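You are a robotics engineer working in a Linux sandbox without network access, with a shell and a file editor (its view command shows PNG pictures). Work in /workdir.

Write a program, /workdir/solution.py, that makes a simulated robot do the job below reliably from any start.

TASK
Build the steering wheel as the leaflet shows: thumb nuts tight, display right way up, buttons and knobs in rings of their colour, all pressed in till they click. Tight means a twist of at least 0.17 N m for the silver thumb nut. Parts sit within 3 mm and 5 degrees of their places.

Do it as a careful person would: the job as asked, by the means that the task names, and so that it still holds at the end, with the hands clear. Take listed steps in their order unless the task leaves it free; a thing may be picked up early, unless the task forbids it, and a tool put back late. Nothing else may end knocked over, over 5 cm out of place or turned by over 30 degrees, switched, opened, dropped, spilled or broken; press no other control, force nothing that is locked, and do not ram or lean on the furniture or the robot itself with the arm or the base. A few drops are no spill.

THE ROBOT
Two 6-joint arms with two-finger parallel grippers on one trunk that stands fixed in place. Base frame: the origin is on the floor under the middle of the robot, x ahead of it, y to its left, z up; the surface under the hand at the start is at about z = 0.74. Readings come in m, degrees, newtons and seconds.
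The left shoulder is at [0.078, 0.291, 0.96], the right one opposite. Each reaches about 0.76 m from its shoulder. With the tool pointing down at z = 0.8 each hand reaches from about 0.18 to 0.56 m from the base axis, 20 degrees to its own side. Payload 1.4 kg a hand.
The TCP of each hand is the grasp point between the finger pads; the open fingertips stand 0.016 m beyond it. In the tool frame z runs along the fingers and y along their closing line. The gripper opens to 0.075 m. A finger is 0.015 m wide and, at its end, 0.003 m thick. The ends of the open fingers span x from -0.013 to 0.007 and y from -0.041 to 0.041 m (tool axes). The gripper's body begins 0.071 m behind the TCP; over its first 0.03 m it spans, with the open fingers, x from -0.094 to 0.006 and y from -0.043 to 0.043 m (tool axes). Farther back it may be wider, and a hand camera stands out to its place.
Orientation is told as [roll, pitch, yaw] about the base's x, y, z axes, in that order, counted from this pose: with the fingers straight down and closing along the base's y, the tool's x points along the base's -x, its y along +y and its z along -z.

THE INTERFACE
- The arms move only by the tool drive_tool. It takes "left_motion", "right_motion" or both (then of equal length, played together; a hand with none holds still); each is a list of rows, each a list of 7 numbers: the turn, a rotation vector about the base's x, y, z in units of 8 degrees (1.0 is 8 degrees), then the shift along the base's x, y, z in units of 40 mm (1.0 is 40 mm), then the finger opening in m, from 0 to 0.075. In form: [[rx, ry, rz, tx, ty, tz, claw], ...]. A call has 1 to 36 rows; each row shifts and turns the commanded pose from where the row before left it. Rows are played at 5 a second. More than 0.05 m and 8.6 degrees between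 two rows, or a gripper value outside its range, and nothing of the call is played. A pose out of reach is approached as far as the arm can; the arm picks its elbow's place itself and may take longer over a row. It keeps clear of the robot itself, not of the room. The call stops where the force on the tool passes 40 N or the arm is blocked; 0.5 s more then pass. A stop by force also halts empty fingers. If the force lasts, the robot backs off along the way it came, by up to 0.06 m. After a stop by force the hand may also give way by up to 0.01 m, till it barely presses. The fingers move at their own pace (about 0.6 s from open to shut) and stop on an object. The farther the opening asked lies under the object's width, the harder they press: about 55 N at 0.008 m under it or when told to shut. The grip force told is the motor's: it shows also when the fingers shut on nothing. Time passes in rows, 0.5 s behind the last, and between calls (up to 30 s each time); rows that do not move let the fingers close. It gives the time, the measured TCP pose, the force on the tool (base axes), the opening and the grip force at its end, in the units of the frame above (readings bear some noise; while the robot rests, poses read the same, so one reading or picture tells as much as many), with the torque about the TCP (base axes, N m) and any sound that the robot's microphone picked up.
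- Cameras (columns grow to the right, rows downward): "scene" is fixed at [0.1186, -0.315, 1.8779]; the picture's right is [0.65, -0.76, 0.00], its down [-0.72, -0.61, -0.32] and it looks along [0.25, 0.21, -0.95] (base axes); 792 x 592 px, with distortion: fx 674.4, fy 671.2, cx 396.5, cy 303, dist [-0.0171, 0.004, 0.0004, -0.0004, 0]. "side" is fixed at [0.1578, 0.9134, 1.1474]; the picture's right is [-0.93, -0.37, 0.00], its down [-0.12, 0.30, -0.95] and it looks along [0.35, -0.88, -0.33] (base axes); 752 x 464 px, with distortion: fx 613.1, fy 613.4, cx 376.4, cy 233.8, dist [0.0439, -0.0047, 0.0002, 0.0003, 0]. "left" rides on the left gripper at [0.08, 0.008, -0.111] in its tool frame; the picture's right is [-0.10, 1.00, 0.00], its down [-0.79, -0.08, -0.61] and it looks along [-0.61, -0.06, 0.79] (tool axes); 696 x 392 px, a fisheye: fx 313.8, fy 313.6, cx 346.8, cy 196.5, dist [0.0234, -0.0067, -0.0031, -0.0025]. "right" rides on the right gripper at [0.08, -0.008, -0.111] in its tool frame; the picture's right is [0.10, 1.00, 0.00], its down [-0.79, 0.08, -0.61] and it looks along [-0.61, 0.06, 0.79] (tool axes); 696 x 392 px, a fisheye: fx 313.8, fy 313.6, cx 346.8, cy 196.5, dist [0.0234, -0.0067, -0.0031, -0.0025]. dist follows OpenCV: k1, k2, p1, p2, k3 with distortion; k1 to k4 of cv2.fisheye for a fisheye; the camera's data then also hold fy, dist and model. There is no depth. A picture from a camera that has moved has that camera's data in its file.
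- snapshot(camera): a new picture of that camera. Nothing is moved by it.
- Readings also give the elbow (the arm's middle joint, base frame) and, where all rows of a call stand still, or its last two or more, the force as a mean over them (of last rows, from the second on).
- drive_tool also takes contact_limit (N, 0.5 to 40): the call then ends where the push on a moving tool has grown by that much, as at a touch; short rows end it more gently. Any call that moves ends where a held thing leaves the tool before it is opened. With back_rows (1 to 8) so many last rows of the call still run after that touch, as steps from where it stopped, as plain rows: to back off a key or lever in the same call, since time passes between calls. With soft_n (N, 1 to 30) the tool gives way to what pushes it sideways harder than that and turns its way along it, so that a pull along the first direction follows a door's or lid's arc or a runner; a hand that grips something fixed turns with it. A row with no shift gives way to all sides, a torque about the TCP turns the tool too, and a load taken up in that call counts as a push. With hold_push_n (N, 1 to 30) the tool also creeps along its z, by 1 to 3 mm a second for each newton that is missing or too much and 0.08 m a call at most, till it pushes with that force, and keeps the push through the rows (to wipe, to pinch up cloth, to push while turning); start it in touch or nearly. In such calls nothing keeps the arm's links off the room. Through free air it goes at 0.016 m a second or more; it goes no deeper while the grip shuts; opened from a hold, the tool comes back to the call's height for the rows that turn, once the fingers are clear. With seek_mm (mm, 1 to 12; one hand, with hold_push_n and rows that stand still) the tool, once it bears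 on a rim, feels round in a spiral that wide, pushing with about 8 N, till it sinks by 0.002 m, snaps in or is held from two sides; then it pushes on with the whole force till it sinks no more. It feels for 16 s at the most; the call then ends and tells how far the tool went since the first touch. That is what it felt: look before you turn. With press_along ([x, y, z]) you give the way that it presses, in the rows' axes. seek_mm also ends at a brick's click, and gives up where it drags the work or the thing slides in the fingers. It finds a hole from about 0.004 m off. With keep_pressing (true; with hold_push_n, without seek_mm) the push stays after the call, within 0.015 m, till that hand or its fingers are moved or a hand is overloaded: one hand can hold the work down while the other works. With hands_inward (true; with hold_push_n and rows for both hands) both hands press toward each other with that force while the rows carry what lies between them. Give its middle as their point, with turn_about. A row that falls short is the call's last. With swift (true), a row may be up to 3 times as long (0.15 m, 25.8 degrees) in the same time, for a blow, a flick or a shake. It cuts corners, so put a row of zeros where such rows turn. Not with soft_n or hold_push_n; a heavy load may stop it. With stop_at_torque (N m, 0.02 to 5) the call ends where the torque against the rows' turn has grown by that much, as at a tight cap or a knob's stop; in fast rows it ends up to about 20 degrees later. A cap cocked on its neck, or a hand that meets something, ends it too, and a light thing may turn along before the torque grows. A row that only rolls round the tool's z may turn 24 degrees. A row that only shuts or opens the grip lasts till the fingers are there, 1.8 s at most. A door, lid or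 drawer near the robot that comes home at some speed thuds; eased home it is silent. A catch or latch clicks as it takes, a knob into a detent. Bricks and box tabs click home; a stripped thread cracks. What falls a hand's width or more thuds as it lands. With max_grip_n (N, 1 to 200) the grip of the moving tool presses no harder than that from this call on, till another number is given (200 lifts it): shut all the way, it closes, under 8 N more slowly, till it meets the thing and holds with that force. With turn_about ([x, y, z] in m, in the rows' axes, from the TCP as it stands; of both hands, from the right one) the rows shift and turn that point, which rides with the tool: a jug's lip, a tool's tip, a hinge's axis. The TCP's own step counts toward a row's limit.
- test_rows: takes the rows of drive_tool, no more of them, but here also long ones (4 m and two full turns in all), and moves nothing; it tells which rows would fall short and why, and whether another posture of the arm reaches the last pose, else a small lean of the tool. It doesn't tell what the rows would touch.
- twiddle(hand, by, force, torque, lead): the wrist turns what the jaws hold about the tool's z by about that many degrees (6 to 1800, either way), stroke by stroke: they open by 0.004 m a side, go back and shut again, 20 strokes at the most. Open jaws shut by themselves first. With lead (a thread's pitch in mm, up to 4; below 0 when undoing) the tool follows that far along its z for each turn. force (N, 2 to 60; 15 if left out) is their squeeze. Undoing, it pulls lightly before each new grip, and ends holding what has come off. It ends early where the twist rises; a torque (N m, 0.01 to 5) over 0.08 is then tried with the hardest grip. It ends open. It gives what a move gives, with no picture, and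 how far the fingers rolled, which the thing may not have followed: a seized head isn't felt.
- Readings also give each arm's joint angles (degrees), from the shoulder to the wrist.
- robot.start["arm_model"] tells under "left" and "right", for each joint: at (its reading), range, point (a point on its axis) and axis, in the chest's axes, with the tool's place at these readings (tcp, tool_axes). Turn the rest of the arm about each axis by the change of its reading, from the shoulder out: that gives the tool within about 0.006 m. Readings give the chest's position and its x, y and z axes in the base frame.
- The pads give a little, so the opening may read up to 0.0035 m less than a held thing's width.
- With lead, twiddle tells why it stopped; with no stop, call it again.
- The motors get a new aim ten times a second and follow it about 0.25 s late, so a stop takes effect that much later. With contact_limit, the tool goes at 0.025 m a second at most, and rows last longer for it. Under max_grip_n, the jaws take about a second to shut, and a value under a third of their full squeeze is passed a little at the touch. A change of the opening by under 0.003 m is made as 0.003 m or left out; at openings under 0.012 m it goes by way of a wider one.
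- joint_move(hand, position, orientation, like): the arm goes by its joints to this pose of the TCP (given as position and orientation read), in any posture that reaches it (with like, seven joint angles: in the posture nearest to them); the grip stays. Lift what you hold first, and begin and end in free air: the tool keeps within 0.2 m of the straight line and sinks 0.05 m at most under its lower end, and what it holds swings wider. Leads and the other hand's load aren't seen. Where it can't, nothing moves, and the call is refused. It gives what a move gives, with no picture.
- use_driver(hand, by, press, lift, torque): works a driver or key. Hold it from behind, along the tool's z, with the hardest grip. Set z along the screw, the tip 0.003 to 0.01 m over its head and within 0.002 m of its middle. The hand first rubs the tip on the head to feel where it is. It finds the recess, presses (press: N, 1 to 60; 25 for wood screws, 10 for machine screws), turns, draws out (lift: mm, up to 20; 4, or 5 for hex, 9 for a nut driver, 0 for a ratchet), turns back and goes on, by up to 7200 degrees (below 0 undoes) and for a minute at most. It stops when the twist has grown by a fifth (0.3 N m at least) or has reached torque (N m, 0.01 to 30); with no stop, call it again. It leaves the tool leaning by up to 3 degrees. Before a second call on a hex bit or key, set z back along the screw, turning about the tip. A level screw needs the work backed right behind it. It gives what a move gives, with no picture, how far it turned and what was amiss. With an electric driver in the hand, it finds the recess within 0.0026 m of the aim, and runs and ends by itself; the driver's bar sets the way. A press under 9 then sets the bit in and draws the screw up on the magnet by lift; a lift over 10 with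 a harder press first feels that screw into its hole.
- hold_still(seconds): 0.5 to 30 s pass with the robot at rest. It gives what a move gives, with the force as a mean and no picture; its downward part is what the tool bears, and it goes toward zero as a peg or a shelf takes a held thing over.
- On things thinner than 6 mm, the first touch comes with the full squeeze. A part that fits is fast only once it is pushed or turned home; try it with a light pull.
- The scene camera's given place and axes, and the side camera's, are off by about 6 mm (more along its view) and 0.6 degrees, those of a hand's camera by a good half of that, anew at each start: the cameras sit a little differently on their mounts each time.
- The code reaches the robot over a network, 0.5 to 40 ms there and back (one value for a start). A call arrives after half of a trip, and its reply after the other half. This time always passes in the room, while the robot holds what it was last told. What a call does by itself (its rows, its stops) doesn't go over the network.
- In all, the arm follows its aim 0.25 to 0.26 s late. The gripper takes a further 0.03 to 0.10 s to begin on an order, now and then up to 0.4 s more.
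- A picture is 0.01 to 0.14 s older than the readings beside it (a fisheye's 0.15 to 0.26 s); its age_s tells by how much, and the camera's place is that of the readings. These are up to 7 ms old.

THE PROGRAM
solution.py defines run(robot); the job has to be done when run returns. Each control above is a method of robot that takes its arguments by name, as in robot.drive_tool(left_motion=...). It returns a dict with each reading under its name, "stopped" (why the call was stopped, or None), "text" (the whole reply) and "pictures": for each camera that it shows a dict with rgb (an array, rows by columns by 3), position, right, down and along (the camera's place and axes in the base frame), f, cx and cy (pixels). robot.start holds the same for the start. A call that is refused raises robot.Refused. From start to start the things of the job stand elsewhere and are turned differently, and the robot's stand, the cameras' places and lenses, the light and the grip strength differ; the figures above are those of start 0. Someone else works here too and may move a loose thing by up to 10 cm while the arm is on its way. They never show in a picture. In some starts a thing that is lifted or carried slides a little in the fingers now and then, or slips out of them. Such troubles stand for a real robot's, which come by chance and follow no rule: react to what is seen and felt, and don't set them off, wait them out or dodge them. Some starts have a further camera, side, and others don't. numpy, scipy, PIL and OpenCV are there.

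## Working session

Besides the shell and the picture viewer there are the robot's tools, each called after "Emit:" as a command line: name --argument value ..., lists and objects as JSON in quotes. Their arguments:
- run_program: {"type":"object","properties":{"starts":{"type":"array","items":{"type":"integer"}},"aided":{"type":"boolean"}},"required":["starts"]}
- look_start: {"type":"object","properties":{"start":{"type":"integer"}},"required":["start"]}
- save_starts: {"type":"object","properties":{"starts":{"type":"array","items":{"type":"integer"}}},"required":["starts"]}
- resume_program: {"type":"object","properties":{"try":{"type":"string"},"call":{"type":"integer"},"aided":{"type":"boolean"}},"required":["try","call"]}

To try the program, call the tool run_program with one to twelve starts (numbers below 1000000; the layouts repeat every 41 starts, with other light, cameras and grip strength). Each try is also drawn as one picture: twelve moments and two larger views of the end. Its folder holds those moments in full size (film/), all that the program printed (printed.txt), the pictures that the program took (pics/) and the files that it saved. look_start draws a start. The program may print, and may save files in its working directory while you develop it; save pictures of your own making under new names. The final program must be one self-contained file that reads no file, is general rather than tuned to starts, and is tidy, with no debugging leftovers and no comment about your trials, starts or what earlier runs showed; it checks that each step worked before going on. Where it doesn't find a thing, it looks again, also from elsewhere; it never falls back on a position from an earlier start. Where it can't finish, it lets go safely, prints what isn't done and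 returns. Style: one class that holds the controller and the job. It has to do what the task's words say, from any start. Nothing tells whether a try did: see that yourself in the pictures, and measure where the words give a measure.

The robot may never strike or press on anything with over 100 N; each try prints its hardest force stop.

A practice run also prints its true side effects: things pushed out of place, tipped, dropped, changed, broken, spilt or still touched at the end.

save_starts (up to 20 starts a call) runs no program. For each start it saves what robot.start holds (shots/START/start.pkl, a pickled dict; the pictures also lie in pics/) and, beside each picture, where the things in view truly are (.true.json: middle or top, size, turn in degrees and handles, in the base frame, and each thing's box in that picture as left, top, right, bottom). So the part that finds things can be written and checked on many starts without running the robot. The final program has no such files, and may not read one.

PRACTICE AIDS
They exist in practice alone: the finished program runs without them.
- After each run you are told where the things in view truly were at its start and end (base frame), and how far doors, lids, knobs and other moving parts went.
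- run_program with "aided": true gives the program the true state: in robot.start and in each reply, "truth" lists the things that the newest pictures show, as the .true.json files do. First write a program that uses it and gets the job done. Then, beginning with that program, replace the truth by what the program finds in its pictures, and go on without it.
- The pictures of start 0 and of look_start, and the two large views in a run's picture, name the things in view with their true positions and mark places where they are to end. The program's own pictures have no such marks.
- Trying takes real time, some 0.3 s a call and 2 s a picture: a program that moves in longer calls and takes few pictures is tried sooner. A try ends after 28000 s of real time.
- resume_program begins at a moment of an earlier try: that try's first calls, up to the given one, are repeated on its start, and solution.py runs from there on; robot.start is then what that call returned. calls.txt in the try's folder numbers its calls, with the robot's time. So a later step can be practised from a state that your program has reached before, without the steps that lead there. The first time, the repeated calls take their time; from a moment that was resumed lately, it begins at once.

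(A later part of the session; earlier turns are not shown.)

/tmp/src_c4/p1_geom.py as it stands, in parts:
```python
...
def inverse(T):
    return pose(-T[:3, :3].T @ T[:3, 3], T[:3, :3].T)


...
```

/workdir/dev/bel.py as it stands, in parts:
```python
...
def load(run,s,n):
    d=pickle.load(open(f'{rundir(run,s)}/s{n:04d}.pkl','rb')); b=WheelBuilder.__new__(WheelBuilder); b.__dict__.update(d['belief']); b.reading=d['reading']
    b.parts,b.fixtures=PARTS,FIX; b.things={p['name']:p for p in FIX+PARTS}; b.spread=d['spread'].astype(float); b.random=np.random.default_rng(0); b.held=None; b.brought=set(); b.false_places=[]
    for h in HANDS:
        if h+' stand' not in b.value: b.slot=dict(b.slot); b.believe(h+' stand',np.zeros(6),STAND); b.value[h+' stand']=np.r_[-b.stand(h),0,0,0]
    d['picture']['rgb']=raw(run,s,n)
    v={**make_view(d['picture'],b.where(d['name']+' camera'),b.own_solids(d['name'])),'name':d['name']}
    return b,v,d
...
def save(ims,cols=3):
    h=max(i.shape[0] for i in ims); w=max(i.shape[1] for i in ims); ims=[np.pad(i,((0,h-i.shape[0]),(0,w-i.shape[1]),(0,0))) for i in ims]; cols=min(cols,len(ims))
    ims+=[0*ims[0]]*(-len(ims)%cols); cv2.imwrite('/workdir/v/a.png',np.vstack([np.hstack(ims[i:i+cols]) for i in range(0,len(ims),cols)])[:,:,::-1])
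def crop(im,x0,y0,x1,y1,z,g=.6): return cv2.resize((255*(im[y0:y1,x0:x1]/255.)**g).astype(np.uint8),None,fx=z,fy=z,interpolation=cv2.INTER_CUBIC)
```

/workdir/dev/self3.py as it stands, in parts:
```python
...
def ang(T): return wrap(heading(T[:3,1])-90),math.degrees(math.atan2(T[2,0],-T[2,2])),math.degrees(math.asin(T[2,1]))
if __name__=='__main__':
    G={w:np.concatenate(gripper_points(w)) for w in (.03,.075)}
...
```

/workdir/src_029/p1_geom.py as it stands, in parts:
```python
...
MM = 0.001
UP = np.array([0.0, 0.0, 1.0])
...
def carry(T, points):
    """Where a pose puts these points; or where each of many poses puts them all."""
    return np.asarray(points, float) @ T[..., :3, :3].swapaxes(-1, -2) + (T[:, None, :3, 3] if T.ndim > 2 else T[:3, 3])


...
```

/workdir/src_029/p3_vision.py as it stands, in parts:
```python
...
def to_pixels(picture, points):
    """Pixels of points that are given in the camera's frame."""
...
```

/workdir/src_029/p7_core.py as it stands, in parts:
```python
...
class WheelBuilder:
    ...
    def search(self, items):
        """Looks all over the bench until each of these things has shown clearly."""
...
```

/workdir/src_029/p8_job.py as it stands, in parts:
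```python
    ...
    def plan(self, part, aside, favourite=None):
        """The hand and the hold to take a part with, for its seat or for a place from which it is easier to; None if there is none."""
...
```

```bash
cd /workdir && cat src/p6_find.py && cat dev/hook.py && cat dev/ed.py && cat dev/bel.py
```

```text
# ---------------------------------------------------------------- finding things by their colours
# A tint is the logarithm of brightness, of red over green and of green over blue, less those of the bench.

TINT_AXES = np.array([[1 / 3, 1, 0], [1 / 3, -1, 1], [1 / 3, 0, -1]], np.float32)
TINTS = {"bench": ((-0.1, 0, 0), (0.35, 0.04, 0.06)), "wood": ((-0.2, 0.17, 0.22), (0.3, 0.07, 0.1)),
         "white": ((0.12, -0.075, -0.17), (0.3, 0.05, 0.07)), "grey": ((-0.6, -0.14, -0.28), (0.3, 0.08, 0.12)),
         "black": ((-1.1, -0.07, -0.19), (0.3, 0.08, 0.12)), "screen": ((0, -0.2, -0.06), (0.35, 0.06, 0.09)),
         "red": ((-0.75, 0.95, -0.08), (0.35, 0.25, 0.15)), "yellow": ((-0.5, 0.14, 0.88), (0.35, 0.1, 0.25)),
         "green": ((-0.68, -0.69, 0.33), (0.35, 0.25, 0.2)),
         "orange": ((-0.53, 0.51, 0.44), (0.35, 0.14, 0.18)), "blue": ((-0.57, -0.45, -0.73), (0.35, 0.16, 0.2)),
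         "purple": ((-0.59, 0.38, -0.95), (0.35, 0.18, 0.28))}
IN_SOCKET, SOCKET_ODDS = -1, 1.25
GRID_STEP = 3 * MM
GRID = np.stack(np.meshgrid(np.arange(-0.05, 0.95, GRID_STEP), np.arange(-0.9, 0.7, GRID_STEP), [TABLE]), -1)[:, :, 0]


def seen_at(view, image, points):
    """What an image of the view holds at these points of the room."""
    return sample(image, to_pixels(view["picture"], carry(inverse(view["camera"]), points)))


def tints_of(view):
    tints = np.log(view["image"] + 0.03) @ TINT_AXES
    points = GRID[40:-60:4, 70:-60:4]
    samples = seen_at(view, tints, points).reshape(-1, 3)
    areas = seen_at(view, view["open"], points).ravel() / np.linalg.norm(points.reshape(-1, 3) - view["camera"][:3, 3], axis=1) ** 3
    bench = np.array([-0.55, 0.13, 0.3])
    for width in (2.0, 1.5, 1.0, 0.7, 0.5, 0.5):
        weights = areas * np.exp(-0.5 * (((samples - bench) / (width * np.array([0.3, 0.04, 0.06]))) ** 2).sum(1)) + 1e-30
        bench = weights @ samples / weights.sum()
    return tints - bench.astype(np.float32)


def colours_of(view):
    """For each colour, an image of how surely each pixel shows it."""
    if "colours" not in view:
        tints = tints_of(view)
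        likeness = {name: np.exp(-0.5 * (((tints - mean) / width) ** 2).sum(2)) for name, (mean, width) in TINTS.items()}
        total = sum(likeness.values()) + 0.01
        maps = {name: (view["open"] * image / total).astype(np.float32) for name, image in likeness.items()}
        maps["dark"] = np.clip(-2.5 * tints[..., 0] - 0.6, 0, 1) * (maps["grey"] + maps["black"] + maps["bench"] + maps["white"])
        maps["paper"] = maps["white"] + maps["grey"] / 2
        maps["rubber"] = maps["grey"] + maps["black"]
        golden = np.clip((cv2.GaussianBlur(tints[..., 1], (0, 0), 1.0) - 0.09) / 0.06, 0, 1) / 2
        maps["gold"], maps["yellow"] = maps["yellow"] * (0.5 + golden), maps["yellow"] * (1 - golden)
        view["colours"] = maps
    return view["colours"]


def paint_score(view, item, poses, floors, grounds):
    """How well a view shows a thing's colours at these poses, on floors of these heights and colours."""
    def project(points, frames=poses):
        points = carry(frames, points)
        return to_pixels(view["picture"], carry(inverse(view["camera"]), points)), points[..., 2] > floors[:, None]

    colours, matching, seen, whole = colours_of(view), 0.0, 1e-6, 1e-6
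    for points, colour, weight in item["paint"]:
        pixels, showing = project(points)
        weights = showing * weight / len(points)
        matching += (sample(colours[colour], pixels) * weights).sum(1)
        seen, whole = seen + (sample(view["open"], pixels) * weights).sum(1), whole + weights.sum(1)
    pixels, _ = project(item["halo"], facing(item, poses, view["camera"][:3, 3]))
    around, ground = sample(view["open"], pixels).sum(1) + 1e-6, sample(colours["bench"], pixels).sum(1)
    for colour in set(grounds) - {"bench"}:
        ground += sample(colours[colour], pixels).sum(1) * (grounds == colour)
    spill = sample(colours[item["paint"][0][1]], pixels).sum(1) / around
    in_sight = np.minimum(np.minimum(seen / whole, around / pixels.shape[1]) / 0.55, 1.0)
    return (matching / seen - spill) * np.minimum(0.5 + ground / around, 1.0) * in_sight ** 0.7


def bench_top(view):
    """The cells of the grid that lie well within the bench's outline in a view of all of it."""
    bench = cv2.morphologyEx((seen_at(view, colours_of(view)["bench"], GRID) > 0.5).astype(np.uint8), cv2.MORPH_OPEN, np.ones((5, 5)))
    top = cv2.fillConvexPoly(np.zeros_like(bench), cv2.convexHull(np.argwhere(bench)[:, ::-1].astype(np.int32)), 1) if bench.any() else bench
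    return cv2.erode(top, np.ones((9, 9)))


def blobs(view, item, size, near, screens):
    """The places a little over the bench behind which a patch of the thing's colour and size shows."""
    points, cells = GRID + 0.012 * UP, size / GRID_STEP
    flat = seen_at(view, colours_of(view)[item["paint"][0][1]], points)
    flat = cv2.morphologyEx(flat, cv2.MORPH_TOPHAT, np.ones((int(1.8 * cells) | 1,) * 2))
    strength = cv2.GaussianBlur(flat, (0, 0), 0.35 * cells) - cv2.GaussianBlur(flat, (0, 0), 0.9 * cells)
    peaks = (strength >= cv2.dilate(strength, np.ones((int(cells) | 1,) * 2))) & (strength > 0.04)
    if near is not None:
        peaks &= np.linalg.norm(points[..., :2] - near[0][:2], axis=2) < near[1] + size
    if view["name"] == "scene":
        strength *= np.maximum(bench_top(view), 0.0 if "seat" in item else 0.4)
    places = points[peaks & (strength > 0)][np.argsort(-strength[peaks & (strength > 0)])]
    for planes in screens:
        places = places[~hidden(view["camera"][:3, 3], places, planes, 0.0)]
    return places[:12]


def top_under(point, tops):
    """The height and the colour of what lies under a point."""
    found = [(T[2, 3] + height * MM, colour) for T, (outline, height, colour) in tops
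             if cv2.pointPolygonTest(outline.astype(np.float32), tuple(carry(inverse(T), point)[:2] / MM), False) >= 0]
    return max(found, default=(TABLE, "bench"))


def centre_of(sighting):
    return carry(sighting["pose"], middle_of(sighting["item"]))


def is_hidden(sighting, screens):
    """Whether what was sighted would be behind one of these solids, or stand in one."""
    eye, centre = sighting["view"]["camera"][:3, 3], centre_of(sighting)
    points = np.array([np.r_[centre, 1], np.r_[centre[:2], sighting["floor"] + 4 * MM, 1]])
    return any(hidden(eye, centre[None], planes, 0.0)[0] or (planes @ points.T).max(0).min() < 1.5 * MM for planes in screens)


def first_guesses(view, item, places, tops):
    """A thing in all its rests and turns on the lines of sight to these places: pose, floor, its colour, and rest."""
    eye, guesses = view["camera"][:3, 3], []
    for place, (rest, resting) in itertools.product(places, enumerate(item["rests"])):
        centre = carry(resting, middle_of(item))
        yaws = (0,) if is_round(item) and abs(resting[2, 2]) > 0.99 else ANY_TURN
        for floor in {TABLE, *(T[2, 3] + top[1] * MM for T, top in tops)}:
            point = eye + (place - eye) * (floor + centre[2] - eye[2]) / (place[2] - eye[2])
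            height, ground = top_under(point, tops)
            if height == floor and ground not in item.get("unseen_on", ()):
                guesses += [(shift(*point[:2], floor) @ spin("z", yaw) @ shift(*-centre[:2]) @ resting,
                             floor, item.get("ground", ground), rest) for yaw in yaws]
    return guesses


def sightings(view, item, tops=(), sockets=(), near=None, screens=()):
    """The likeliest poses of a thing in a view, best first: it rests on the bench or on a top, or stands in a socket."""
    middle, size = middle_of(item), np.linalg.norm(item["halo"] - item["halo"].mean(0), axis=1).mean()
    guesses = first_guesses(view, item, blobs(view, item, size, near, screens), tops)
    guesses += [(T, T[2, 3], top_under(T[:3, 3], tops)[1], IN_SOCKET) for T in sockets]
    if not guesses:
        return []
    poses, floors, grounds, rests = (np.array(column) for column in zip(*guesses))
    axes = np.concatenate([np.zeros((1, 3)), np.eye(3), -np.eye(3)])
    rounds = [(np.array(list(itertools.product(np.linspace(-0.7, 0.7, 5 if size > 0.06 else 0), np.linspace(-0.7, 0.7, 5), [0]))
                        + [(0, 0, 0)]), 0.1)]
    rounds += [(axes * stride, min(0.04 / stride, 0.7)) for stride in np.geomspace(0.25, 0.02, 16)]
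    for (moves, alike), keep in zip(rounds, np.geomspace(240, 30, len(rounds)).astype(int)):
        tried = np.repeat(poses[:, None], len(moves), axis=1)
        pivots, free = poses[:, :3, :3] @ middle, (rests != IN_SOCKET) | (moves.max() < 0.06)
        across = unit((poses[:, :3, 1] - poses[:, :3, 2] / 100) * (1, 1, 0))
        for index, (x, y, yaw) in enumerate(moves):
            twist = turn(UP * yaw)
            tried[free, index, :3, :3] = twist @ poses[free, :3, :3]
            tried[free, index, :3, 3] += (pivots - pivots @ twist.T + size * (x * np.cross(across, UP) + y * across))[free]
        scores = paint_score(view, item, tried.reshape(-1, 4, 4), floors.repeat(len(moves)), grounds.repeat(len(moves)))
        scores = scores.reshape(len(poses), -1) * np.array(item["odds"] + [SOCKET_ODDS])[rests, None]
        order = np.argsort(-scores.max(1))[:2 * keep]
        poses, scores = tried[order, scores.argmax(1)[order]], scores.max(1)[order]
        floors, grounds, rests = floors[order], grounds[order], rests[order]
        centres = poses[:, :3, :3] @ middle + poses[:, :3, 3]
        same = (np.linalg.norm(centres[:, None] - centres, axis=2) < size / 3) & (rests[:, None] == rests)
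        same &= np.einsum("aij,bij->ab", poses[:, :3, :3], poses[:, :3, :3]) > 1 + 2 * math.cos(alike)
        order = np.flatnonzero(~np.tril(same, -1).any(1))[:keep]
        poses, scores, floors, grounds, rests = poses[order], scores[order], floors[order], grounds[order], rests[order]
    return [{"item": item, "view": view, "pose": T, "paint": score, "rest": rest, "floor": floor}
            for T, score, rest, floor in zip(poses, scores, rests, floors) if score > 0.25]
# ---- practice hooks
import pickle, time as _time, traceback
np.set_printoptions(precision=1, suppress=True, linewidth=220)
U6 = np.array([1e3, 1e3, 1e3, 57.3, 57.3, 57.3])
_W = WheelBuilder
_state = dict(calls=0, truth=None, time=0.0, fails={})
_log = open('log.txt', 'w')
STATE, MAXFAIL, STOP_AFTER, PICS = None, 4, None, True
def say(*a): print(f"[{_state['calls']}]", *a, file=_log, flush=True)
NAMES = {'paddle bar': ('shift paddle bar', (0, -.4, 2)), 'spacer': ('wheel spacer', (0, -8, 7)), 'wheel plate': ('steering wheel plate', (0, 11, 2)), 'clamp plate': ('clamp plate', (0, -8, 4)), 'display': ('dash display', (0, 0, 4))}
for _c in BUTTONS: NAMES[_c + ' button'] = (_c + ' push button', (0, 0, .5))
for _c in KNOBS: NAMES[_c + ' knob'] = (_c + ' rotary knob', (0, 0, 3))
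for _i in range(3): NAMES[f'thumb nut {_i + 1}'] = ('silver thumb nut', (0, 0, 6.3))
def show(T): return np.r_[T[:3, 3] * 1e3, heading(T[:3, 0]), math.degrees(math.acos(min(T[2, 2], 1)))]
def showtool(T): return np.r_[T[:3, 3] * 1e3, wrap(heading(T[:3, 1]) - 90), math.degrees(math.atan2(-T[2, 0], -T[2, 2])), math.degrees(math.asin(T[2, 1]))]
def true_of(b, name, T=None):
    if name not in NAMES or not _state['truth'] or name not in b.value: return ''
    T = b.where(name) if T is None else T
    n, c = NAMES[name]; P = carry(T, np.array(c) * MM); L = [t for t in _state['truth'] if t['name'] == n]
    if not L: return ''
    t = min(L, key=lambda t: np.linalg.norm(P - t['centre']))
    return f"| true {(np.array(t['centre']) * 1e3).round().astype(int)} y{t['yaw']:.0f} t{t['tilt']} bel-true {(P - t['centre']) * 1e3} y{heading(T[:3, 0]):.0f} t{show(T)[4]:.0f}"
def _short(s):
    for a, c in (('the force on the tool changed by as much as was asked', 'TOUCH'), ("; the commanded pose now lies on the row's line, as far along as the tool got", ''), ('; the commanded pose is now the measured one', ''), ('stopped in ', ''), (' (right hand)', ''), (' (left hand)', '')): s = s.replace(a, c)
    return s
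class _Spy:
    def __init__(s, robot): s._r = robot; s.start = robot.start; s.Refused = robot.Refused; _state['truth'] = robot.start.get('truth')
    def __getattr__(s, name):
        f = getattr(s._r, name)
        def call(**kw):
            try: r = f(**kw)
            finally: _state['calls'] += 1
            if r.get('truth'): _state['truth'] = r['truth']
            _state['time'] = r.get('time', _state['time'])
            extra = {k.replace('the left tool ', '').replace('the right tool ', '')[:24]: v for k, v in r.items() if 'joints allow' not in k and k not in ('taken', 'stops so far', 'text', 'pictures', 'truth', 'stopped', 'time', 'chest position', 'chest axes') and not k.startswith(('left_', 'right_', 'left joints', 'right joints', 'taken', 'stopped in'))}
            if name == 'drive_tool':
                h = 'left' if 'left_motion' in kw else 'right'; o = {k: v for k, v in kw.items() if 'motion' not in k and k != 'press_along'}
                say(f"    d {h[0]} n{len(kw[h + '_motion'])} t{r['time']:.0f}", showtool(_state['b'].truly(h, r)).round().astype(int), 'e%.0f' % r.get(h + '_joint angles', [0] * 4)[3], o or '', 'F', np.array(r.get(h + '_mean force', r[h + '_contact_force'])), 'tz', r[h + '_torque'][2], 'w%.1f g%.0f' % (r[h + '_grip_width'] * 1e3, r[h + '_gripper_force']), 'HEARD ' + str(extra.pop('heard')) if 'heard' in extra else '', _short(r.get('stopped') or ''), extra or '')
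            elif 'heard' in r: say('    HEARD in', name, r['heard'])
            return r
        return call
_init = _W.__init__
def _init2(self, robot): _state['b'] = self; _init(self, _Spy(robot))
_W.truly = lambda b, h, r: b.true_arm(h, arm_angles(h, told_tool(r, h)))[0]
_W.__init__ = _init2
_KEYS = ('value', 'carrier', 'slot', 'angles', 'opening', 'told_mount', 'known', 'seated', 'blocks', 'false_places')
_snap = _W.snap
def _snap2(self, camera):
    v = _snap(self, camera); v['n'] = _state['calls']
    if PICS:
        v['draw'] = cv2.resize((255 * (v['picture']['rgb'] / 255.) ** .75).astype(np.uint8), None, fx=2, fy=2, interpolation=cv2.INTER_CUBIC)
        cv2.imwrite(f"o{v['n']:04d}.jpg", v['draw'][:, :, ::-1], [cv2.IMWRITE_JPEG_QUALITY, 80])
        pickle.dump(dict(picture={k: x for k, x in v['picture'].items() if k != 'rgb'}, name=camera, belief={k: getattr(self, k) for k in _KEYS}, spread=self.spread.astype(np.float32),
                     reading={k: x for k, x in self.reading.items() if k not in ('pictures', 'text', 'truth')}, truth=_state['truth']), open(f"s{v['n']:04d}.pkl", 'wb'))
    return v
_W.snap = _snap2
def _dots(b, view, name, shape, T, good):
    if not PICS: return
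    view['camera'] = b.where(view['name'] + ' camera')
    t = edge_table(view, shape or b.things[name]['shape'], T, b.screens(view, name), 3)
    if t is not None:
        ok = (t['weights'] * np.exp(-.5 * (t['offsets'] / .8) ** 2)).sum(1) > .2
        for p, o in zip(t['pixels'], ok): cv2.circle(view['draw'], tuple(np.round(((p + .5) * 2 - .5) * 8).astype(int)), 7, ((0, 255, 0) if good else (255, 255, 0)) if o else (255, 0, 255), -1, cv2.LINE_AA, 3)
        cv2.imwrite(f"o{view['n']:04d}.jpg", view['draw'][:, :, ::-1], [cv2.IMWRITE_JPEG_QUALITY, 80])
_observe = _W.observe
def _observe2(self, view, name, *a, **k):
    box, used = [], []; m, ac = self.measure, self.accept
    self.measure = lambda *a, **k: box.append(m(*a, **k)) or box[-1]
    self.accept = lambda f: (used.append(f), ac(f))
    try: good = _observe(self, view, name, *a, **k)
    finally: del self.measure, self.accept
    f = used[-1] if used else box[0]
    _dots(self, view, name, k.get('shape'), self.where(name), good)
    held = self.held and self.held['part']['name'] == name
    say(f"   see {view['name'][0]} {name} {'ok' if good else 'NO'}{' WIDE' if f is not box[0] else ''}", '/'.join('%.2f' % x['merit'] for x in box), f"n{f['count']}", f['step'] * U6, 'sd', np.sqrt(np.diag(f['doubt'])) * U6, true_of(self, name))
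    return good
_W.observe = _observe2
_note = _W.note
def _note2(self, view, s):
    _note(self, view, s); n = s['item']['name']; _dots(self, view, n, None, self.where(n), True)
    say(f"   spot {view['name'][0]} {n} {s['score']:.2f} p{s['paint']:.2f} e{s['share']:.2f} r{s['rest']}", show(self.where(n)).round().astype(int), true_of(self, n))
_W.note = _note2
def _trace(fn, text=None, after=None):
    f = getattr(_W, fn)
    def g(self, *a, **k):
        if text: say(' ', fn, text(self, *a, **k))
        try: r = f(self, *a, **k)
        except Trouble as e:
            if not hasattr(e, 'said'): e.said = 1; say('TROUBLE in', fn, e)
            raise
        if after: say(' ', fn, '->', after(self, r, *a, **k))
        return r
    setattr(_W, fn, g)
_trace('plan', after=lambda b, w, p, *a, **k: w and f"{w['hand']} cost {w['cost']:.2f} tool {showtool(b.resting(p) @ w['poses']).round().astype(int)} rel pitch {math.degrees(math.acos(-w['poses'][2, 2])):.0f} w{w['widths'] * 1e3:.1f} " + ('seat' if w['straight'] else 'relay' if 'lying' in w else 'ROUGH %.0f %.0f' % tuple(np.degrees(np.arcsin(w['poses'][[0, 2], 1])))))
_trace('plan_load', after=lambda b, w, a: f"sq{b.held.get('square')} w{b.held['width'] * 1e3:.1f} " + ('seat' if w is None else f"place {show(w).round().astype(int)} tool {showtool(b.load_at(w)).round().astype(int)}"))
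_trace('plan_drag', after=lambda b, r, p: f"{r[0]} tool {showtool(r[1]).round().astype(int)} move {r[2] * 1e3} from {show(b.resting(p)).round().astype(int)} to {show(r[3]).round().astype(int)}")
_trace('search', lambda b, items: [i['name'] for i in items][:4], lambda b, r, items: ['missing'] + [i['name'] for i in items if i['name'] not in b.known])
_trace('height_over_seat', after=lambda b, r: '%.1f' % (r * 1e3))
_trace('look_at_work', after=lambda b, r, h: (step_between(b.seat_of(b.held['part']), b.where(b.held['part']['name']))[:3] * 1e3, 'tilt %.1f' % show(b.where(b.held['part']['name']))[4]))
_trace('seen_at_seat', after=lambda b, r, h, p: (None if r is None else r * U6, true_of(b, p['name'], b.seat_of(p))))
_trace('plan_strokes', after=lambda b, r, p: (r[0], 'pitch %.0f' % showtool(r[1])[4], round(r[2]), round(r[3])))
for _fn in ('pick', 'locate', 'confirm', 'advance', 'approach', 'inspect', 'insert', 'seat', 'tighten', 'travel', 'drive'): _trace(_fn)
for _fn in ('recover', 'lay_down', 'release', 'press_home', 'drag', 'distrust', 'press', 'set_down', 'check_over'):
    if hasattr(_W, _fn): _trace(_fn, lambda *a, **k: '')
_work = _W.work_on
def _work2(self, part, aside=False):
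    n = part['name']
    if n in self.done: return True
    if STOP_AFTER and STOP_AFTER in self.done: raise Trouble('enough')
    if _state['fails'].get(n, 0) >= MAXFAIL:
        if part['kind'] == 'plate': raise Trouble('gave up on ' + n)
        say('GIVE UP', n); print('GIVE UP', n); self.done.append(n); return True
    d = {k: v for k, v in self.__dict__.items() if k not in ('robot', 'parts', 'fixtures', 'things') and not callable(v)}
    d['reading'] = {k: v for k, v in self.reading.items() if k not in ('pictures', 'truth')}; d['calls'] = _state['calls']
    if not self.held: pickle.dump(d, open(f"c{_state['calls']:04d}.pkl", 'wb'))
    say('====', n, 'aside' * aside, 't%.0f' % _state['time'])
    ok = _work(self, part, aside)
    if not ok: _state['fails'][n] = _state['fails'].get(n, 0) + 1
    return ok
_W.work_on = _work2
_over = _W.check_over
def _over2(self):
    gone = [n for n in self.done if _state['fails'].get(n, 0) >= MAXFAIL]; self.done = [n for n in self.done if n not in gone]; _over(self); self.done += gone
_W.check_over = _over2
_hemmed = _W.is_hemmed_in
_W.is_hemmed_in = lambda self, part: not self.seated and _hemmed(self, part)
def restore(robot):
    import base64, zlib
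    d = pickle.loads(zlib.decompress(base64.b64decode(STATE))); _state['calls'] = d.pop('calls')
    b = WheelBuilder.__new__(WheelBuilder); b.__dict__.update(d); b.robot = _Spy(robot); _state['b'] = b
    if isinstance(b.seated, list): b.seated = {n: .0065 for n in b.seated}; b.efforts = b.presses; b.overturned = set()
    for h in HANDS:
        if h + ' stand' not in b.value:
            b.believe(h + ' stand', np.zeros(6), STAND); b.value[h + ' stand'] = np.r_[-b.stand(h), 0, 0, 0]
    if isinstance(b.false_places, dict): b.tried_places = {n: [] for n in b.false_places}; b.false_places = []
    b.fixtures, b.parts = make_fixtures(), make_parts(); b.things = {i['name']: i for i in b.fixtures + b.parts}; b.survey = lambda: None
    return b
def run(robot):
    try: (restore(robot) if STATE else WheelBuilder(robot)).run()
    except Exception: say(traceback.format_exc()); raise
    say('END t%.0f' % _state['time'])
def sub(f,a,b,cnt=1):
    f='/workdir/'+f; s=open(f).read(); assert a in s,(f,a[:60]); open(f,'w').write(s.replace(a,b,cnt))
def between(f,a,b,new):
    f='/workdir/'+f; s=open(f).read(); i=s.index(a); j=s.index(b,i+1) if b else len(s); open(f,'w').write(s[:i]+new+s[j:])
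P1,P2,P3,P4,P5,P6,P7,P8,P9=['src/'+n+'.py' for n in 'p1_geom p2_prims p3_vision p4_arm p5_parts p6_find p7_core p8_job p9_steps'.split()]
HOOK='dev/hook.py'
from core import *
import os,functools
PARTS=make_parts(); FIX=make_fixtures()
@functools.lru_cache(None)
def picmap(d):
    a=sorted(int(os.path.basename(f)[1:5]) for f in glob.glob(d+'/s[0-9]*.pkl'))
    b=sorted((int(os.path.basename(f).split('_')[0]),f) for f in glob.glob(d+'/pics/*.png') if not os.path.basename(f).startswith('000_'))
    return dict(zip(a,[f for _,f in b[len(b)-len(a):]]))
def rundir(run,s): return glob.glob(f'/workdir/runs/*{run}_start{s}')[0]
def raw(run,s,n): return cv2.imread(picmap(rundir(run,s))[n])[:,:,::-1].copy()
def load(run,s,n):
    d=pickle.load(open(f'{rundir(run,s)}/s{n:04d}.pkl','rb')); b=WheelBuilder.__new__(WheelBuilder); b.__dict__.update(d['belief']); b.reading=d['reading']
    b.parts,b.fixtures=PARTS,FIX; b.things={p['name']:p for p in FIX+PARTS}; b.spread=d['spread'].astype(float); b.random=np.random.default_rng(0); b.held=None; b.brought=set(); b.false_places=[]
    for h in HANDS:
        if h+' stand' not in b.value: b.slot=dict(b.slot); b.believe(h+' stand',np.zeros(6),STAND); b.value[h+' stand']=np.r_[-b.stand(h),0,0,0]
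    d['picture']['rgb']=raw(run,s,n)
    v={**make_view(d['picture'],b.where(d['name']+' camera'),b.own_solids(d['name'])),'name':d['name']}
    return b,v,d
def rect(v,T,x0,x1,y0,y1,k=3):
    X,Y=np.meshgrid(np.arange(x0,x1,1/k),np.arange(y1,y0,-1/k))
    P=carry(T,np.stack([X,Y,0*X],-1)*MM); px=to_pixels(v['picture'],carry(inverse(v['camera']),P))
    return cv2.remap(v['picture']['rgb'],px[...,0].astype(np.float32),px[...,1].astype(np.float32),cv2.INTER_CUBIC)
def grid(im,x0,x1,y0,y1,k=3,step=20):
    im=im.copy()
    for x in range(int(np.ceil(x0/step))*step,x1,step): cv2.line(im,(int((x-x0)*k),0),(int((x-x0)*k),8),(255,255,0)); cv2.putText(im,str(x),(int((x-x0)*k)-10,20),0,.35,(255,255,0))
    for y in range(int(np.ceil(y0/step))*step,y1,step): cv2.line(im,(0,int((y1-y)*k)),(8,int((y1-y)*k)),(255,255,0)); cv2.putText(im,str(y),(10,int((y1-y)*k)+4),0,.35,(255,255,0))
    return im
def save(ims,cols=3):
    h=max(i.shape[0] for i in ims); w=max(i.shape[1] for i in ims); ims=[np.pad(i,((0,h-i.shape[0]),(0,w-i.shape[1]),(0,0))) for i in ims]; cols=min(cols,len(ims))
    ims+=[0*ims[0]]*(-len(ims)%cols); cv2.imwrite('/workdir/v/a.png',np.vstack([np.hstack(ims[i:i+cols]) for i in range(0,len(ims),cols)])[:,:,::-1])
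def crop(im,x0,y0,x1,y1,z,g=.6): return cv2.resize((255*(im[y0:y1,x0:x1]/255.)**g).astype(np.uint8),None,fx=z,fy=z,interpolation=cv2.INTER_CUBIC)
```

```bash
cd /workdir && cat dev/K; grep "====\|TROUBLE" runs/029_start29/log.txt | tail -14; awk '/==== left grip/{f=1} f' runs/029_start29/log.txt | grep -v "^\[[0-9]*\]     d \|see " | cut -c1-190 | head -70
```

```text
#!/bin/bash
# K run start from to [width]: the key lines of a log
/workdir/dev/L $1 $2 $3 $4 400 | grep -v " see . wheel plate ok\| see . jig ok" | grep -v " d [lr] n[0-9]* t[0-9]* \[[^]]*\] e[0-9]* \({'contact_limit': 15} \)\?F \[[^]]*\] tz [-0-9.]* w[0-9.]* g[0-9]* *$" | sed "s/sd \[[^]]*\]//; s/ n[0-9]* \[[^]]*\]//; s/{'hold_push_n': \([0-9.]*\)}/P\1/; s/tz [-0-9.]* //; s/ t[0-9]* \[/ [/" | cut -c1-${5:-150}
[806] ==== blue button  t1601
[857] ==== purple knob  t1679
[897] ==== gold knob  t1736
[934] ==== display  t1790
[960] ==== display  t1836
[1003] ==== left grip  t1912
[1061] ==== right grip  t2002
[1083] ==== right grip  t2039
[1105] ==== right grip  t2075
[1163] TROUBLE in advance the right grip did not click
[1164] ==== right grip  t2168
[1184] TROUBLE in advance the right grip did not click
[1185] ==== right grip  t2193
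[1205] TROUBLE in advance the right grip did not click
[1003] ==== left grip  t1912
[1003]   plan -> right cost 0.10 tool [ 336 -490  767  -14   20    0] rel pitch 20 w28.0 seat
[1005]    spot r left grip 0.70 p0.76 e0.91 r0 [ 341 -490  748  166    0] 
[1007]   plan -> right cost 0.10 tool [ 337 -489  767  -14   20    0] rel pitch 20 w28.0 seat
[1017]   plan_load -> sqTrue w27.0 seat
[1020]   look_at_work -> (array([-4.2, -1.5, 49.4]), 'tilt 1.5')
[1023]   look_at_work -> (array([-3.5, -0.9, 23.8]), 'tilt 0.9')
[1026]   look_at_work -> (array([-0.,  1., 20.]), 'tilt 0.3')
[1032]   look_at_work -> (array([-1.3, -0.2,  7.8]), 'tilt 0.3')
[1032]   height_over_seat -> 7.6
[1035]   look_at_work -> (array([2. , 0.1, 1. ]), 'tilt 1.5')
[1035]   height_over_seat -> 1.0
[1035]   press 
[1042]   release 
[1046]   seen_at_seat -> (array([ 0.2, -0.3,  2.4,  0. ,  0.6,  0.2]), '')
[1046]   press_home 
[1055]   press 
[1061]   seen_at_seat -> (array([ 0.2,  0.2,  0.5, -0.2,  0.9,  0.8]), '')
[1061] ==== right grip  t2002
[1061]   plan -> right cost 0.03 tool [ 382 -433  768  -40    8    1] rel pitch 8 w28.0 seat
[1063]    spot r right grip 0.84 p0.88 e0.95 r2 [ 385 -447  754  -51   90] 
[1065]   plan -> right cost 3.19 tool [ 375 -452  763  -24   16    0] rel pitch 83 w32.1 ROUGH -28 -62
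[1075]   plan_load -> sqFalse w19.1 place [ 328 -486  754  -40   90] tool [ 321 -492  762  -41   18    0]
[1075]   lay_down 
[1081]   release 
[1083] ==== right grip  t2039
[1083]   plan -> right cost 3.21 tool [ 321 -496  763  -12    0    0] rel pitch 90 w33.2 ROUGH -28 -62
[1085]    spot r right grip 0.84 p0.88 e0.95 r2 [ 327 -483  754  -39   90] 
[1087]   plan -> right cost 3.21 tool [ 321 -493  763  -12    0    0] rel pitch 90 w32.8 ROUGH -27 -63
[1097]   plan_load -> sqFalse w19.1 place [ 346 -558  754  -40   90] tool [ 340 -565  763  -40    1    0]
[1097]   lay_down 
[1103]   release 
[1105] ==== right grip  t2075
[1105]   plan -> right cost 3.21 tool [ 343 -564  763  -66    0    0] rel pitch 90 w32.3 ROUGH 26 -64
[1107]    spot r right grip 0.84 p0.88 e0.95 r2 [ 345 -557  754  -39   90] 
[1109]   plan -> right cost 3.21 tool [ 342 -563  763  -66    0    0] rel pitch 90 w32.8 ROUGH 27 -63
[1119]   plan_load -> sqTrue w27.0 seat
[1121]   look_at_work -> (array([-5.6,  4. , 46.1]), 'tilt 2.4')
[1123]   look_at_work -> (array([-0.5,  1.4, 31.3]), 'tilt 1.6')
[1125]   look_at_work -> (array([ 0. ,  0.1, 17.8]), 'tilt 0.3')
[1128]   look_at_work -> (array([-0.8, -0.5, 13.6]), 'tilt 0.2')
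[1128]   height_over_seat -> 13.8
[1130]   look_at_work -> (array([-0.4,  1.5,  2.8]), 'tilt 8.2')
[1130]   height_over_seat -> 4.5
[1130]   press 
[1137]   release 
[1140]   seen_at_seat -> (None, '')
[1143]   seen_at_seat -> (array([-0.7, -0.2,  4. ,  0.4, -2.5, -1.1]), '')
[1143]   press_home 
[1150]   press 
[1160]   seen_at_seat -> (None, '')
[1163]   seen_at_seat -> (array([-0.7, -0.3,  3.9,  0. , -2.9, -1.4]), '')
[1163] TROUBLE in advance the right grip did not click
[1163]   recover 
[1164] ==== right grip  t2168
[1164]   press_home 
[1171]   press 
[1181]   seen_at_seat -> (None, '')
[1184]   seen_at_seat -> (array([-0.7, -0.2,  4. , -0.1, -2.8, -1.4]), '')
[1184] TROUBLE in advance the right grip did not click
[1184]   recover 
[1185] ==== right grip  t2193
[1185]   press_home 
[1193]   press 
[1202]   seen_at_seat -> (None, '')
[1205]   seen_at_seat -> (array([-0.8, -0.2,  3.8,  0.1, -3. , -1.7]), '')
[1205] TROUBLE in advance the right grip did not click
[1205]   recover 
[1206] GIVE UP right grip
[1206]   check_over 
```

```bash
cd /workdir && cat > dev/longs.py <<'E'
import glob,re,sys
for f in sorted(glob.glob('/workdir/runs/0[12]*/log.txt')):
    cur=None; rest=''; plan=''
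    for l in open(f):
        m=re.match(r'\[(\d+)\] ==== (.*?) +(aside )?t\d',l)
        if m: cur=m.group(2); continue
        if cur and re.search(sys.argv[1],cur):
            if ' spot ' in l and cur in l: rest=re.search(r' (r-?\d) (\[[^]]*\])',l).group(0)
            if ' plan ->' in l: plan=l.split('->')[1].strip()
            if 'plan_load' in l and ('ROUGH' in plan or ' r0' not in rest and ' r-1' not in rest): print(f.split('/')[3][:12],l.split()[0],cur[:7],re.sub(' +',' ',rest+' | '+plan[plan.find('tool'):]+' | '+l.split('->')[1].strip())[:170])
E
python dev/longs.py grip; echo; python dev/longs.py display | tail -20
```

```text
020_start16 [40] left gr  r1 [713 -97 747 -69 42] | tool [ 697 -104 769 126 -9 -30] rel pitch 11 w32.2 ROUGH 13 11 | sqTrue w27.5 place [ 382 -198 748 140 0] tool [ 382 -198 774 -39 -6 1]
020_start16 [76] right g  r1 [ 696 37 747 -153 42] | tool [678 44 768 30 36 -24] rel pitch 42 w30.1 ROUGH 3 18 | sqFalse w31.4 place [ 472 270 748 -160 0] tool [463 264 769 20 38 16]
020_start4 [79] right g  r1 [ 719 -251 747 -51 42] | tool [ 702 -253 768 -48 36 24] rel pitch 38 w29.5 ROUGH -3 -18 | sqTrue w28.6 place [ 454 -468 748 0 0] tool [ 453 -470 775 0 37 9]
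020_start40 [128] right g  r1 [ 694 -152 747 -42 42] | tool [ 678 -162 769 -42 18 30] rel pitch 22 w28.6 ROUGH 0 -12 | sqTrue w28.9 place [ 454 -432 748 -20 0] tool [ 453 -429 775 -19 17 -2]
021_start41 [907] right g  r0 [ 591 -146 748 -98 0] | tool [ 586 -180 766 -96 -16 0] rel pitch 16 w28.7 ROUGH -2 0 | sqTrue w27.3 place [ 310 -270 748 0 0] tool [ 347 -270 765 0 -22 1]
021_start43 [28] left gr  r0 [ 697 -141 748 167 0] | tool [ 690 -141 764 0 44 4] rel pitch 44 w34.2 ROUGH 13 4 | sqTrue w27.0 place [ 454 126 748 -100 0] tool [453 119 763 80 43 -1]
021_start43 [47] right g  r1 [694 -12 748 -84 42] | tool [681 -49 766 -78 0 36] rel pitch 7 w30.5 ROUGH -5 -6 | sqFalse w33.4 place [ 436 -234 748 -20 0] tool [ 466 -244 772 -19 -1 -2]
021_start81 [98] right g  r0 [699 -56 748 167 0] | tool [668 -54 765 6 44 20] rel pitch 48 w36.9 ROUGH 18 20 | sqTrue w27.4 place [ 526 -288 748 180 0] tool [ 497 -288 766 1 43 1]
023_start43 [33] left gr  r0 [ 696 -140 748 -13 0] | tool [ 688 -141 764 0 44 4] rel pitch 44 w33.4 ROUGH -13 4 | sqTrue w27.4 place [454 126 748 80 0] tool [453 119 760 79 45 1]
023_start43 [55] right g  r0 [684 -16 748 -86 0] | tool [682 -44 764 72 44 -24] rel pitch 49 w36.4 ROUGH -20 -24 | sqFalse w32.3 place [ 490 -216 748 180 0] tool [ 460 -213 766 -2 44 -19]
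023_start65 [47] right g  r0 [551 -85 748 -67 0] | tool [551 -84 766 -72 0 8] rel pitch 8 w30.4 ROUGH 5 8 | sqTrue w27.1 place [328 90 748 0 0] tool [329 90 766 0 -1 0]
023_start67 [33] left gr  r0 [ 685 -34 748 -137 0] | tool [656 -61 764 42 44 -4] rel pitch 44 w28.7 ROUGH -1 -4 | sqTrue w27.5 place [ 472 270 748 -140 0] tool [428 233 765 40 53 -5]
023_start81 [33] left gr  r0 [ 686 -162 748 -41 0] | tool [ 680 -160 764 -18 44 8] rel pitch 45 w38.6 ROUGH -23 8 | sqTrue w27.7 place [436 144 748 0 0] tool [430 144 766 -1 45 -1]
023_start81 [52] right g  r0 [683 -33 748 171 0] | tool [653 -32 764 6 38 24] rel pitch 44 w33.7 ROUGH 14 24 | sqFalse w31.2 place [ 454 -432 748 160 0] tool [ 425 -423 763 -19 34 14]
026_start45 [69] left gr  r0 [ 722 -258 748 130 0] | tool [ 716 -255 764 -42 44 16] rel pitch 46 w31.4 ROUGH 7 16 | sqTrue w27.6 place [ 454 -18 748 -100 0] tool [453 -23 765 78 43 -1]

027_start43 [1775] display  r0 [401 237 748 161 0] | tool [401 235 765 -18 0 0] rel pitch 0 w43.6 ROUGH 1 0 | sqTrue w43.3 place [400 234 748 160 0] tool [400 233 763 -20 0 0]
027_start43 [1796] display  r0 [401 234 748 161 0] | tool [401 233 765 -18 0 0] rel pitch 0 w43.7 ROUGH 2 0 | sqTrue w43.3 place [400 234 748 160 0] tool [401 233 764 -20 0 1]
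027_start43 [1817] display  r0 [402 236 748 161 0] | tool [401 234 765 -18 0 0] rel pitch 0 w43.6 ROUGH 1 0 | sqTrue w43.3 place [400 234 748 160 0] tool [401 233 766 -20 0 1]
027_start43 [1838] display  r0 [401 236 748 161 0] | tool [401 234 765 -18 0 0] rel pitch 0 w43.7 ROUGH 2 0 | sqTrue w43.3 place [400 234 748 160 0] tool [401 233 765 -20 0 0]
027_start43 [1859] display  r0 [402 236 748 161 0] | tool [402 235 765 -18 0 0] rel pitch 0 w43.6 ROUGH 2 0 | sqTrue w43.3 place [400 234 748 160 0] tool [400 233 764 -19 0 0]
027_start43 [1880] display  r0 [400 236 748 161 0] | tool [400 235 765 -18 0 0] rel pitch 0 w43.5 ROUGH 1 0 | sqTrue w43.3 place [400 234 748 160 0] tool [400 233 765 -20 0 0]
027_start43 [1901] display  r0 [402 237 748 161 0] | tool [402 236 765 -18 0 0] rel pitch 0 w43.8 ROUGH 2 0 | sqTrue w43.3 place [400 234 748 160 0] tool [401 233 764 -21 0 1]
027_start43 [1922] display  r0 [402 236 748 161 0] | tool [401 234 765 -18 0 0] rel pitch 0 w43.6 ROUGH 2 0 | sqTrue w43.3 place [400 234 748 160 0] tool [401 233 765 -20 0 0]
027_start43 [1943] display  r0 [401 235 748 161 0] | tool [400 234 765 -18 0 0] rel pitch 0 w43.7 ROUGH 2 0 | sqTrue w43.3 place [400 234 748 160 0] tool [400 233 765 -20 0 1]
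027_start43 [1964] display  r0 [402 236 748 161 0] | tool [401 234 765 -18 0 0] rel pitch 0 w43.6 ROUGH 1 0 | sqTrue w43.3 place [400 234 748 160 0] tool [401 233 764 -20 0 0]
027_start43 [1985] display  r0 [400 236 748 161 0] | tool [400 235 765 -18 0 0] rel pitch 0 w43.6 ROUGH 2 0 | sqTrue w43.3 place [400 234 748 160 0] tool [399 234 763 -19 0 0]
027_start43 [2006] display  r0 [403 237 748 161 0] | tool [402 236 765 -18 0 0] rel pitch 0 w43.7 ROUGH 2 0 | sqTrue w43.7 place [400 234 748 160 0] tool [400 234 764 -19 0 -1]
027_start43 [2027] display  r0 [402 234 748 161 0] | tool [400 233 765 -18 0 0] rel pitch 0 w43.6 ROUGH 1 0 | sqTrue w43.3 place [400 234 748 160 0] tool [401 233 765 -20 0 0]
027_start43 [2048] display  r0 [401 235 748 161 0] | tool [400 233 765 -18 0 0] rel pitch 0 w43.5 ROUGH 1 0 | sqTrue w43.3 place [400 234 748 160 0] tool [401 233 765 -20 0 1]
027_start43 [2069] display  r0 [402 235 748 161 0] | tool [401 233 765 -18 0 0] rel pitch 0 w43.6 ROUGH 1 0 | sqTrue w43.3 place [400 234 748 160 0] tool [401 233 764 -20 0 0]
027_start43 [2090] display  r0 [403 235 748 161 0] | tool [402 234 765 -18 0 0] rel pitch 0 w43.7 ROUGH 2 0 | sqTrue w43.3 place [400 234 748 160 0] tool [400 233 764 -20 0 1]
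027_start5 [1004] display  r1 [ 372 -571 747 147 23] | tool [ 378 -566 765 -36 0 -20] rel pitch 3 w44.5 ROUGH -2 3 | sqTrue w44.3 place [ 346 -558 748 140 0] tool [ 346 -560 767 -43 0 1]
029_start14 [869] display  r0 [ 687 -497 748 32 0] | tool [ 661 -513 762 18 49 0] rel pitch 49 w48.2 ROUGH 13 0 | sqTrue w43.5 place [526 126 748 0 0] tool [498 126 761 0 49 4]
029_start35 [930] display  r-1 [ 705 -366 751 -63 0] | tool [ 701 -361 770 -36 44 4] rel pitch 44 w58.1 ROUGH -27 4 | sqTrue w44.0 place [ 544 -414 748 -100 0] tool [ 546 -403 767 -99 45 4]
029_start80 [970] display  r-1 [ 700 -361 751 -70 0] | tool [ 695 -358 772 -42 44 8] rel pitch 45 w55.9 ROUGH -28 8 | sqTrue w45.4 place [ 526 -414 748 -100 0] tool [ 523 -409 772 -89 46 11]Traceback (most recent call last):
  File "/workdir/dev/longs.py", line 10, in <module>
    if 'plan_load' in l and ('ROUGH' in plan or ' r0' not in rest and ' r-1' not in rest): print(f.split('/')[3][:12],l.split()[0],cur[:7],re.sub(' +',' ',rest+' | '+plan[plan.find('tool'):]+' | '+l.split('->')[1].strip())[:170])
                                                                                                                                                                                                     ~~~~~~~~~~~~~^^^
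IndexError: list index out of range
```

```bash
cd /workdir && dev/K 029 2 1098 1125 170 | head -30; cat dev/M | head -30; ls runs/029_start2/o11[0-3]*.jpg
```

```text
[1098] seen_at_seat -> (([0.4, -0.2, 0.8, -0.9, 0.7, -0.4]), '')
[1098] ==== right grip t2198
[1098] plan -> right cost 0.09 tool [486 -219 767 20 24 0] rel pitch 24 w28.0 seat
[1101] see r tray ok 0.92  
[1101] spot r right grip 0.66 p0.74 e0.88 r0 [531 -175 748 -161 0] 
[1103] see r tray ok 0.99  
[1103] see r right grip NO 0.38/0.38  
[1103] spot r right grip 0.80 p0.90 e0.88 r0 [530 -167 748 19 0] 
[1103] plan -> right cost 0.09 tool [526 -168 767 19 24 0] rel pitch 24 w28.0 seat
[1106] see r right grip ok 0.84/0.84  
[1108] see r right grip ok 0.93  
[1113] see r right grip ok 0.87  
[1113] plan_load -> sqTrue w27.1 seat
[1116] see r right grip ok 0.88  
[1116] look_at_work -> (([4. , -2.5, 45.3]), 'tilt 0.1')
[1119] see r right grip ok 0.96  
[1119] look_at_work -> (([-2.2, -0.4, 29.9]), 'tilt 0.8')
[1122] see r right grip ok 0.89  
[1122] look_at_work -> (([-2.2, -0.1, 15.3]), 'tilt 0.5')
[1124] d r n7 [573 -110 821 0 24 0] e53 P3 F [-0.3 -0.1 0.5] w27.1 g55 
[1125] d r n6 [573 -109 821 0 24 0] e53 P3 F [0.2 0.2 3.5] w27.1 g55 
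#!/usr/bin/env python
"""M run start n n n ... [crop=x0,y0,x1,y1] [cols=3] [w=464]: montage of overlay pictures into v/a.png"""
import sys,glob,cv2,numpy as np
a=[x for x in sys.argv[1:] if '=' not in x]; o=dict(x.split('=') for x in sys.argv[1:] if '=' in x)
ims=[];run,start=a[0],a[1]
for n in a[2:]:
    if ':' in n: start,n=n.split(':')
    d=glob.glob(f'/workdir/runs/*{run}_start{start}')[0]
    if 'raw' in o:
        import os; A=sorted(int(os.path.basename(f)[1:5]) for f in glob.glob(d+'/s[0-9]*.pkl')); B=sorted((int(os.path.basename(f).split('_')[0]),f) for f in glob.glob(d+'/pics/*.png') if not os.path.basename(f).startswith('000_')); im=cv2.imread(B[len(B)-len(A)+A.index(int(n))][1]); im=cv2.resize((255*(im/255.)**.75).astype(np.uint8),None,fx=2,fy=2,interpolation=cv2.INTER_CUBIC)
    else: im=cv2.imread(f'{d}/o{int(n):04d}.jpg')
    if 'crop' in o: x0,y0,x1,y1=[2*int(v) for v in o['crop'].split(',')]; im=im[y0:y1,x0:x1]
    w=int(o.get('w',464)); im=cv2.resize(im,(w,im.shape[0]*w//im.shape[1]),interpolation=cv2.INTER_AREA)
    cv2.putText(im,f'{start}:{n}',(4,14),0,.5,(0,255,255)); ims.append(im)
c=min(int(o.get('cols',3)),len(ims)); h=max(i.shape[0] for i in ims); ims=[np.pad(i,((0,h-i.shape[0]),(0,0),(0,0))) for i in ims]
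ims+=[0*ims[0]]*(-len(ims)%c)
cv2.imwrite('/workdir/v/a.png',np.vstack([np.hstack(ims[i:i+c]) for i in range(0,len(ims),c)]))
runs/029_start2/o1101.jpg
runs/029_start2/o1103.jpg
runs/029_start2/o1106.jpg
runs/029_start2/o1108.jpg
runs/029_start2/o1113.jpg
runs/029_start2/o1116.jpg
runs/029_start2/o1119.jpg
runs/029_start2/o1122.jpg
runs/029_start2/o1127.jpg
runs/029_start2/o1138.jpg
```

```bash
cd /workdir && cat src/p3_vision.py | sed -n 1,178p | grep -n "^def \|\"\"\"" | cut -c1-200; sed -n 1,87p src/p2_prims.py | grep -n "^def \|\"\"\"" | cut -c1-200
```

```text
5:def to_pixels(picture, points):
6:    """Pixels of points that are given in the camera's frame."""
24:def told_camera(picture):
28:def in_picture(picture, pixels, border=3):
37:def sample(image, pixels):
43:def along_loop(loop, spacing):
44:    """Evenly spaced points on a closed polygon, and their directions."""
55:def hidden(eye, points, planes, margin):
56:    """Which points lie behind the convex solid with these planes, grown by margin."""
67:def visible_edges(shape, eye):
68:    """Points on the edges of a shape that an eye (in its frame) sees: place, direction and contrast."""
98:def edge_table(view, shape, T, screens, reach):
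99:    """Searches across each visible edge of a shape at pose T for steps of the expected contrast.
103:    """
134:def settle_edges(table, prior, lag, widths):
135:    """The pose step that lays the edges on their likeliest steps, in ever narrower windows."""
151:def fit_shape(view, shape, T, spread, screens=(), reach=8, start=None):
152:    """Fits a shape to a picture; T is where it is expected, and spread the covariance of that.
155:    """
168:def make_view(picture, camera, solids=()):
169:    """A picture with its camera's pose, and a mask of the pixels that these solids leave open."""
5:def circle(x, y, radius, count=20):
10:def rounded(corners, radius, count=16):
11:    """The outline around circles at these corners, anticlockwise."""
16:def rectangle(x0, x1, y0, y1):
20:def mirrored(right_half):
25:def at_height(outline, z):
29:def mark(outline, z, contrast, spacing=0.012):
30:    """A level edge that shows all round. Contrast weighs the logarithms of red, green and blue:
31:    the sum is about 1 or more higher inside the outline than outside."""
35:def wall(outline, z0, z1, contrast, spacing=0.02):
36:    """The silhouette of a flat piece of any outline."""
40:def solid(points, contrast=None, spacing=0.012):
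41:    """A convex body: it hides what is behind it, and with a contrast its silhouette is an edge."""
47:def prism(outline, z0, z1, contrast=None, spacing=0.012):
51:def moved_planes(T, planes):
56:def moved_shape(T, shape):
61:def screens_of(shape, T):
65:def halo(outline, z, gap):
66:    """Points all round an outline, a gap outside it; several gaps take turns."""
71:def patch(outline, z, colour, weight=1.0, inset=2.0, without=()):
72:    """Points that show a colour: they fill a level outline, but for the outlines to do without."""
83:def ball(radius, z):
84:    """Points spread evenly over a sphere."""
```

```bash
cd /workdir && cat > dev/pins.py <<'E'
from bel import *
import re
def cases():
    for f in sorted(glob.glob('/workdir/runs/02[79]*/log.txt')):
        run,s=re.search(r'/(0\d\d)_start(\d+)',f).groups(); cur=None
        for l in open(f):
            m=re.match(r'\[(\d+)\] ==== (.*?) +(aside )?t\d',l)
            if m: cur=m.group(2)
            m=re.match(r'\[(\d+)\] +spot [lr] (\w+ grip) (\S+) p(\S+) e(\S+) r(-?\d) \[([^]]*)\]',l)
            if m and cur==m.group(2): yield run,int(s),int(m.group(1)),cur,int(m.group(6)),[float(x) for x in m.group(7).split()]
if __name__=='__main__':
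    C=list(cases()); print(len(C)); ims=[]
    pick=[c for c in C if c[1]==2 and c[0]=='029']+[c for c in C if c[4]==0][::3]+[c for c in C if c[4] in(1,2,3)][::3]
    for run,s,n,name,r,p in pick[:20]:
        b,v,d=load(run,s,n); px=to_pixels(v['picture'],carry(inverse(v['camera']),np.array(p[:3])*MM+8*MM*UP)).astype(int)
        x,y=np.clip(px[0],80,616),np.clip(px[1],60,332); im=crop(v['picture']['rgb'],x-80,y-60,x+80,y+60,2,.55).copy(); cv2.putText(im,f'{run}/{s}:{n} r{r}',(3,12),0,.45,(255,255,0)); ims.append(im)
    save(ims,4)
E
cd dev && python pins.py
```

```text
95
```

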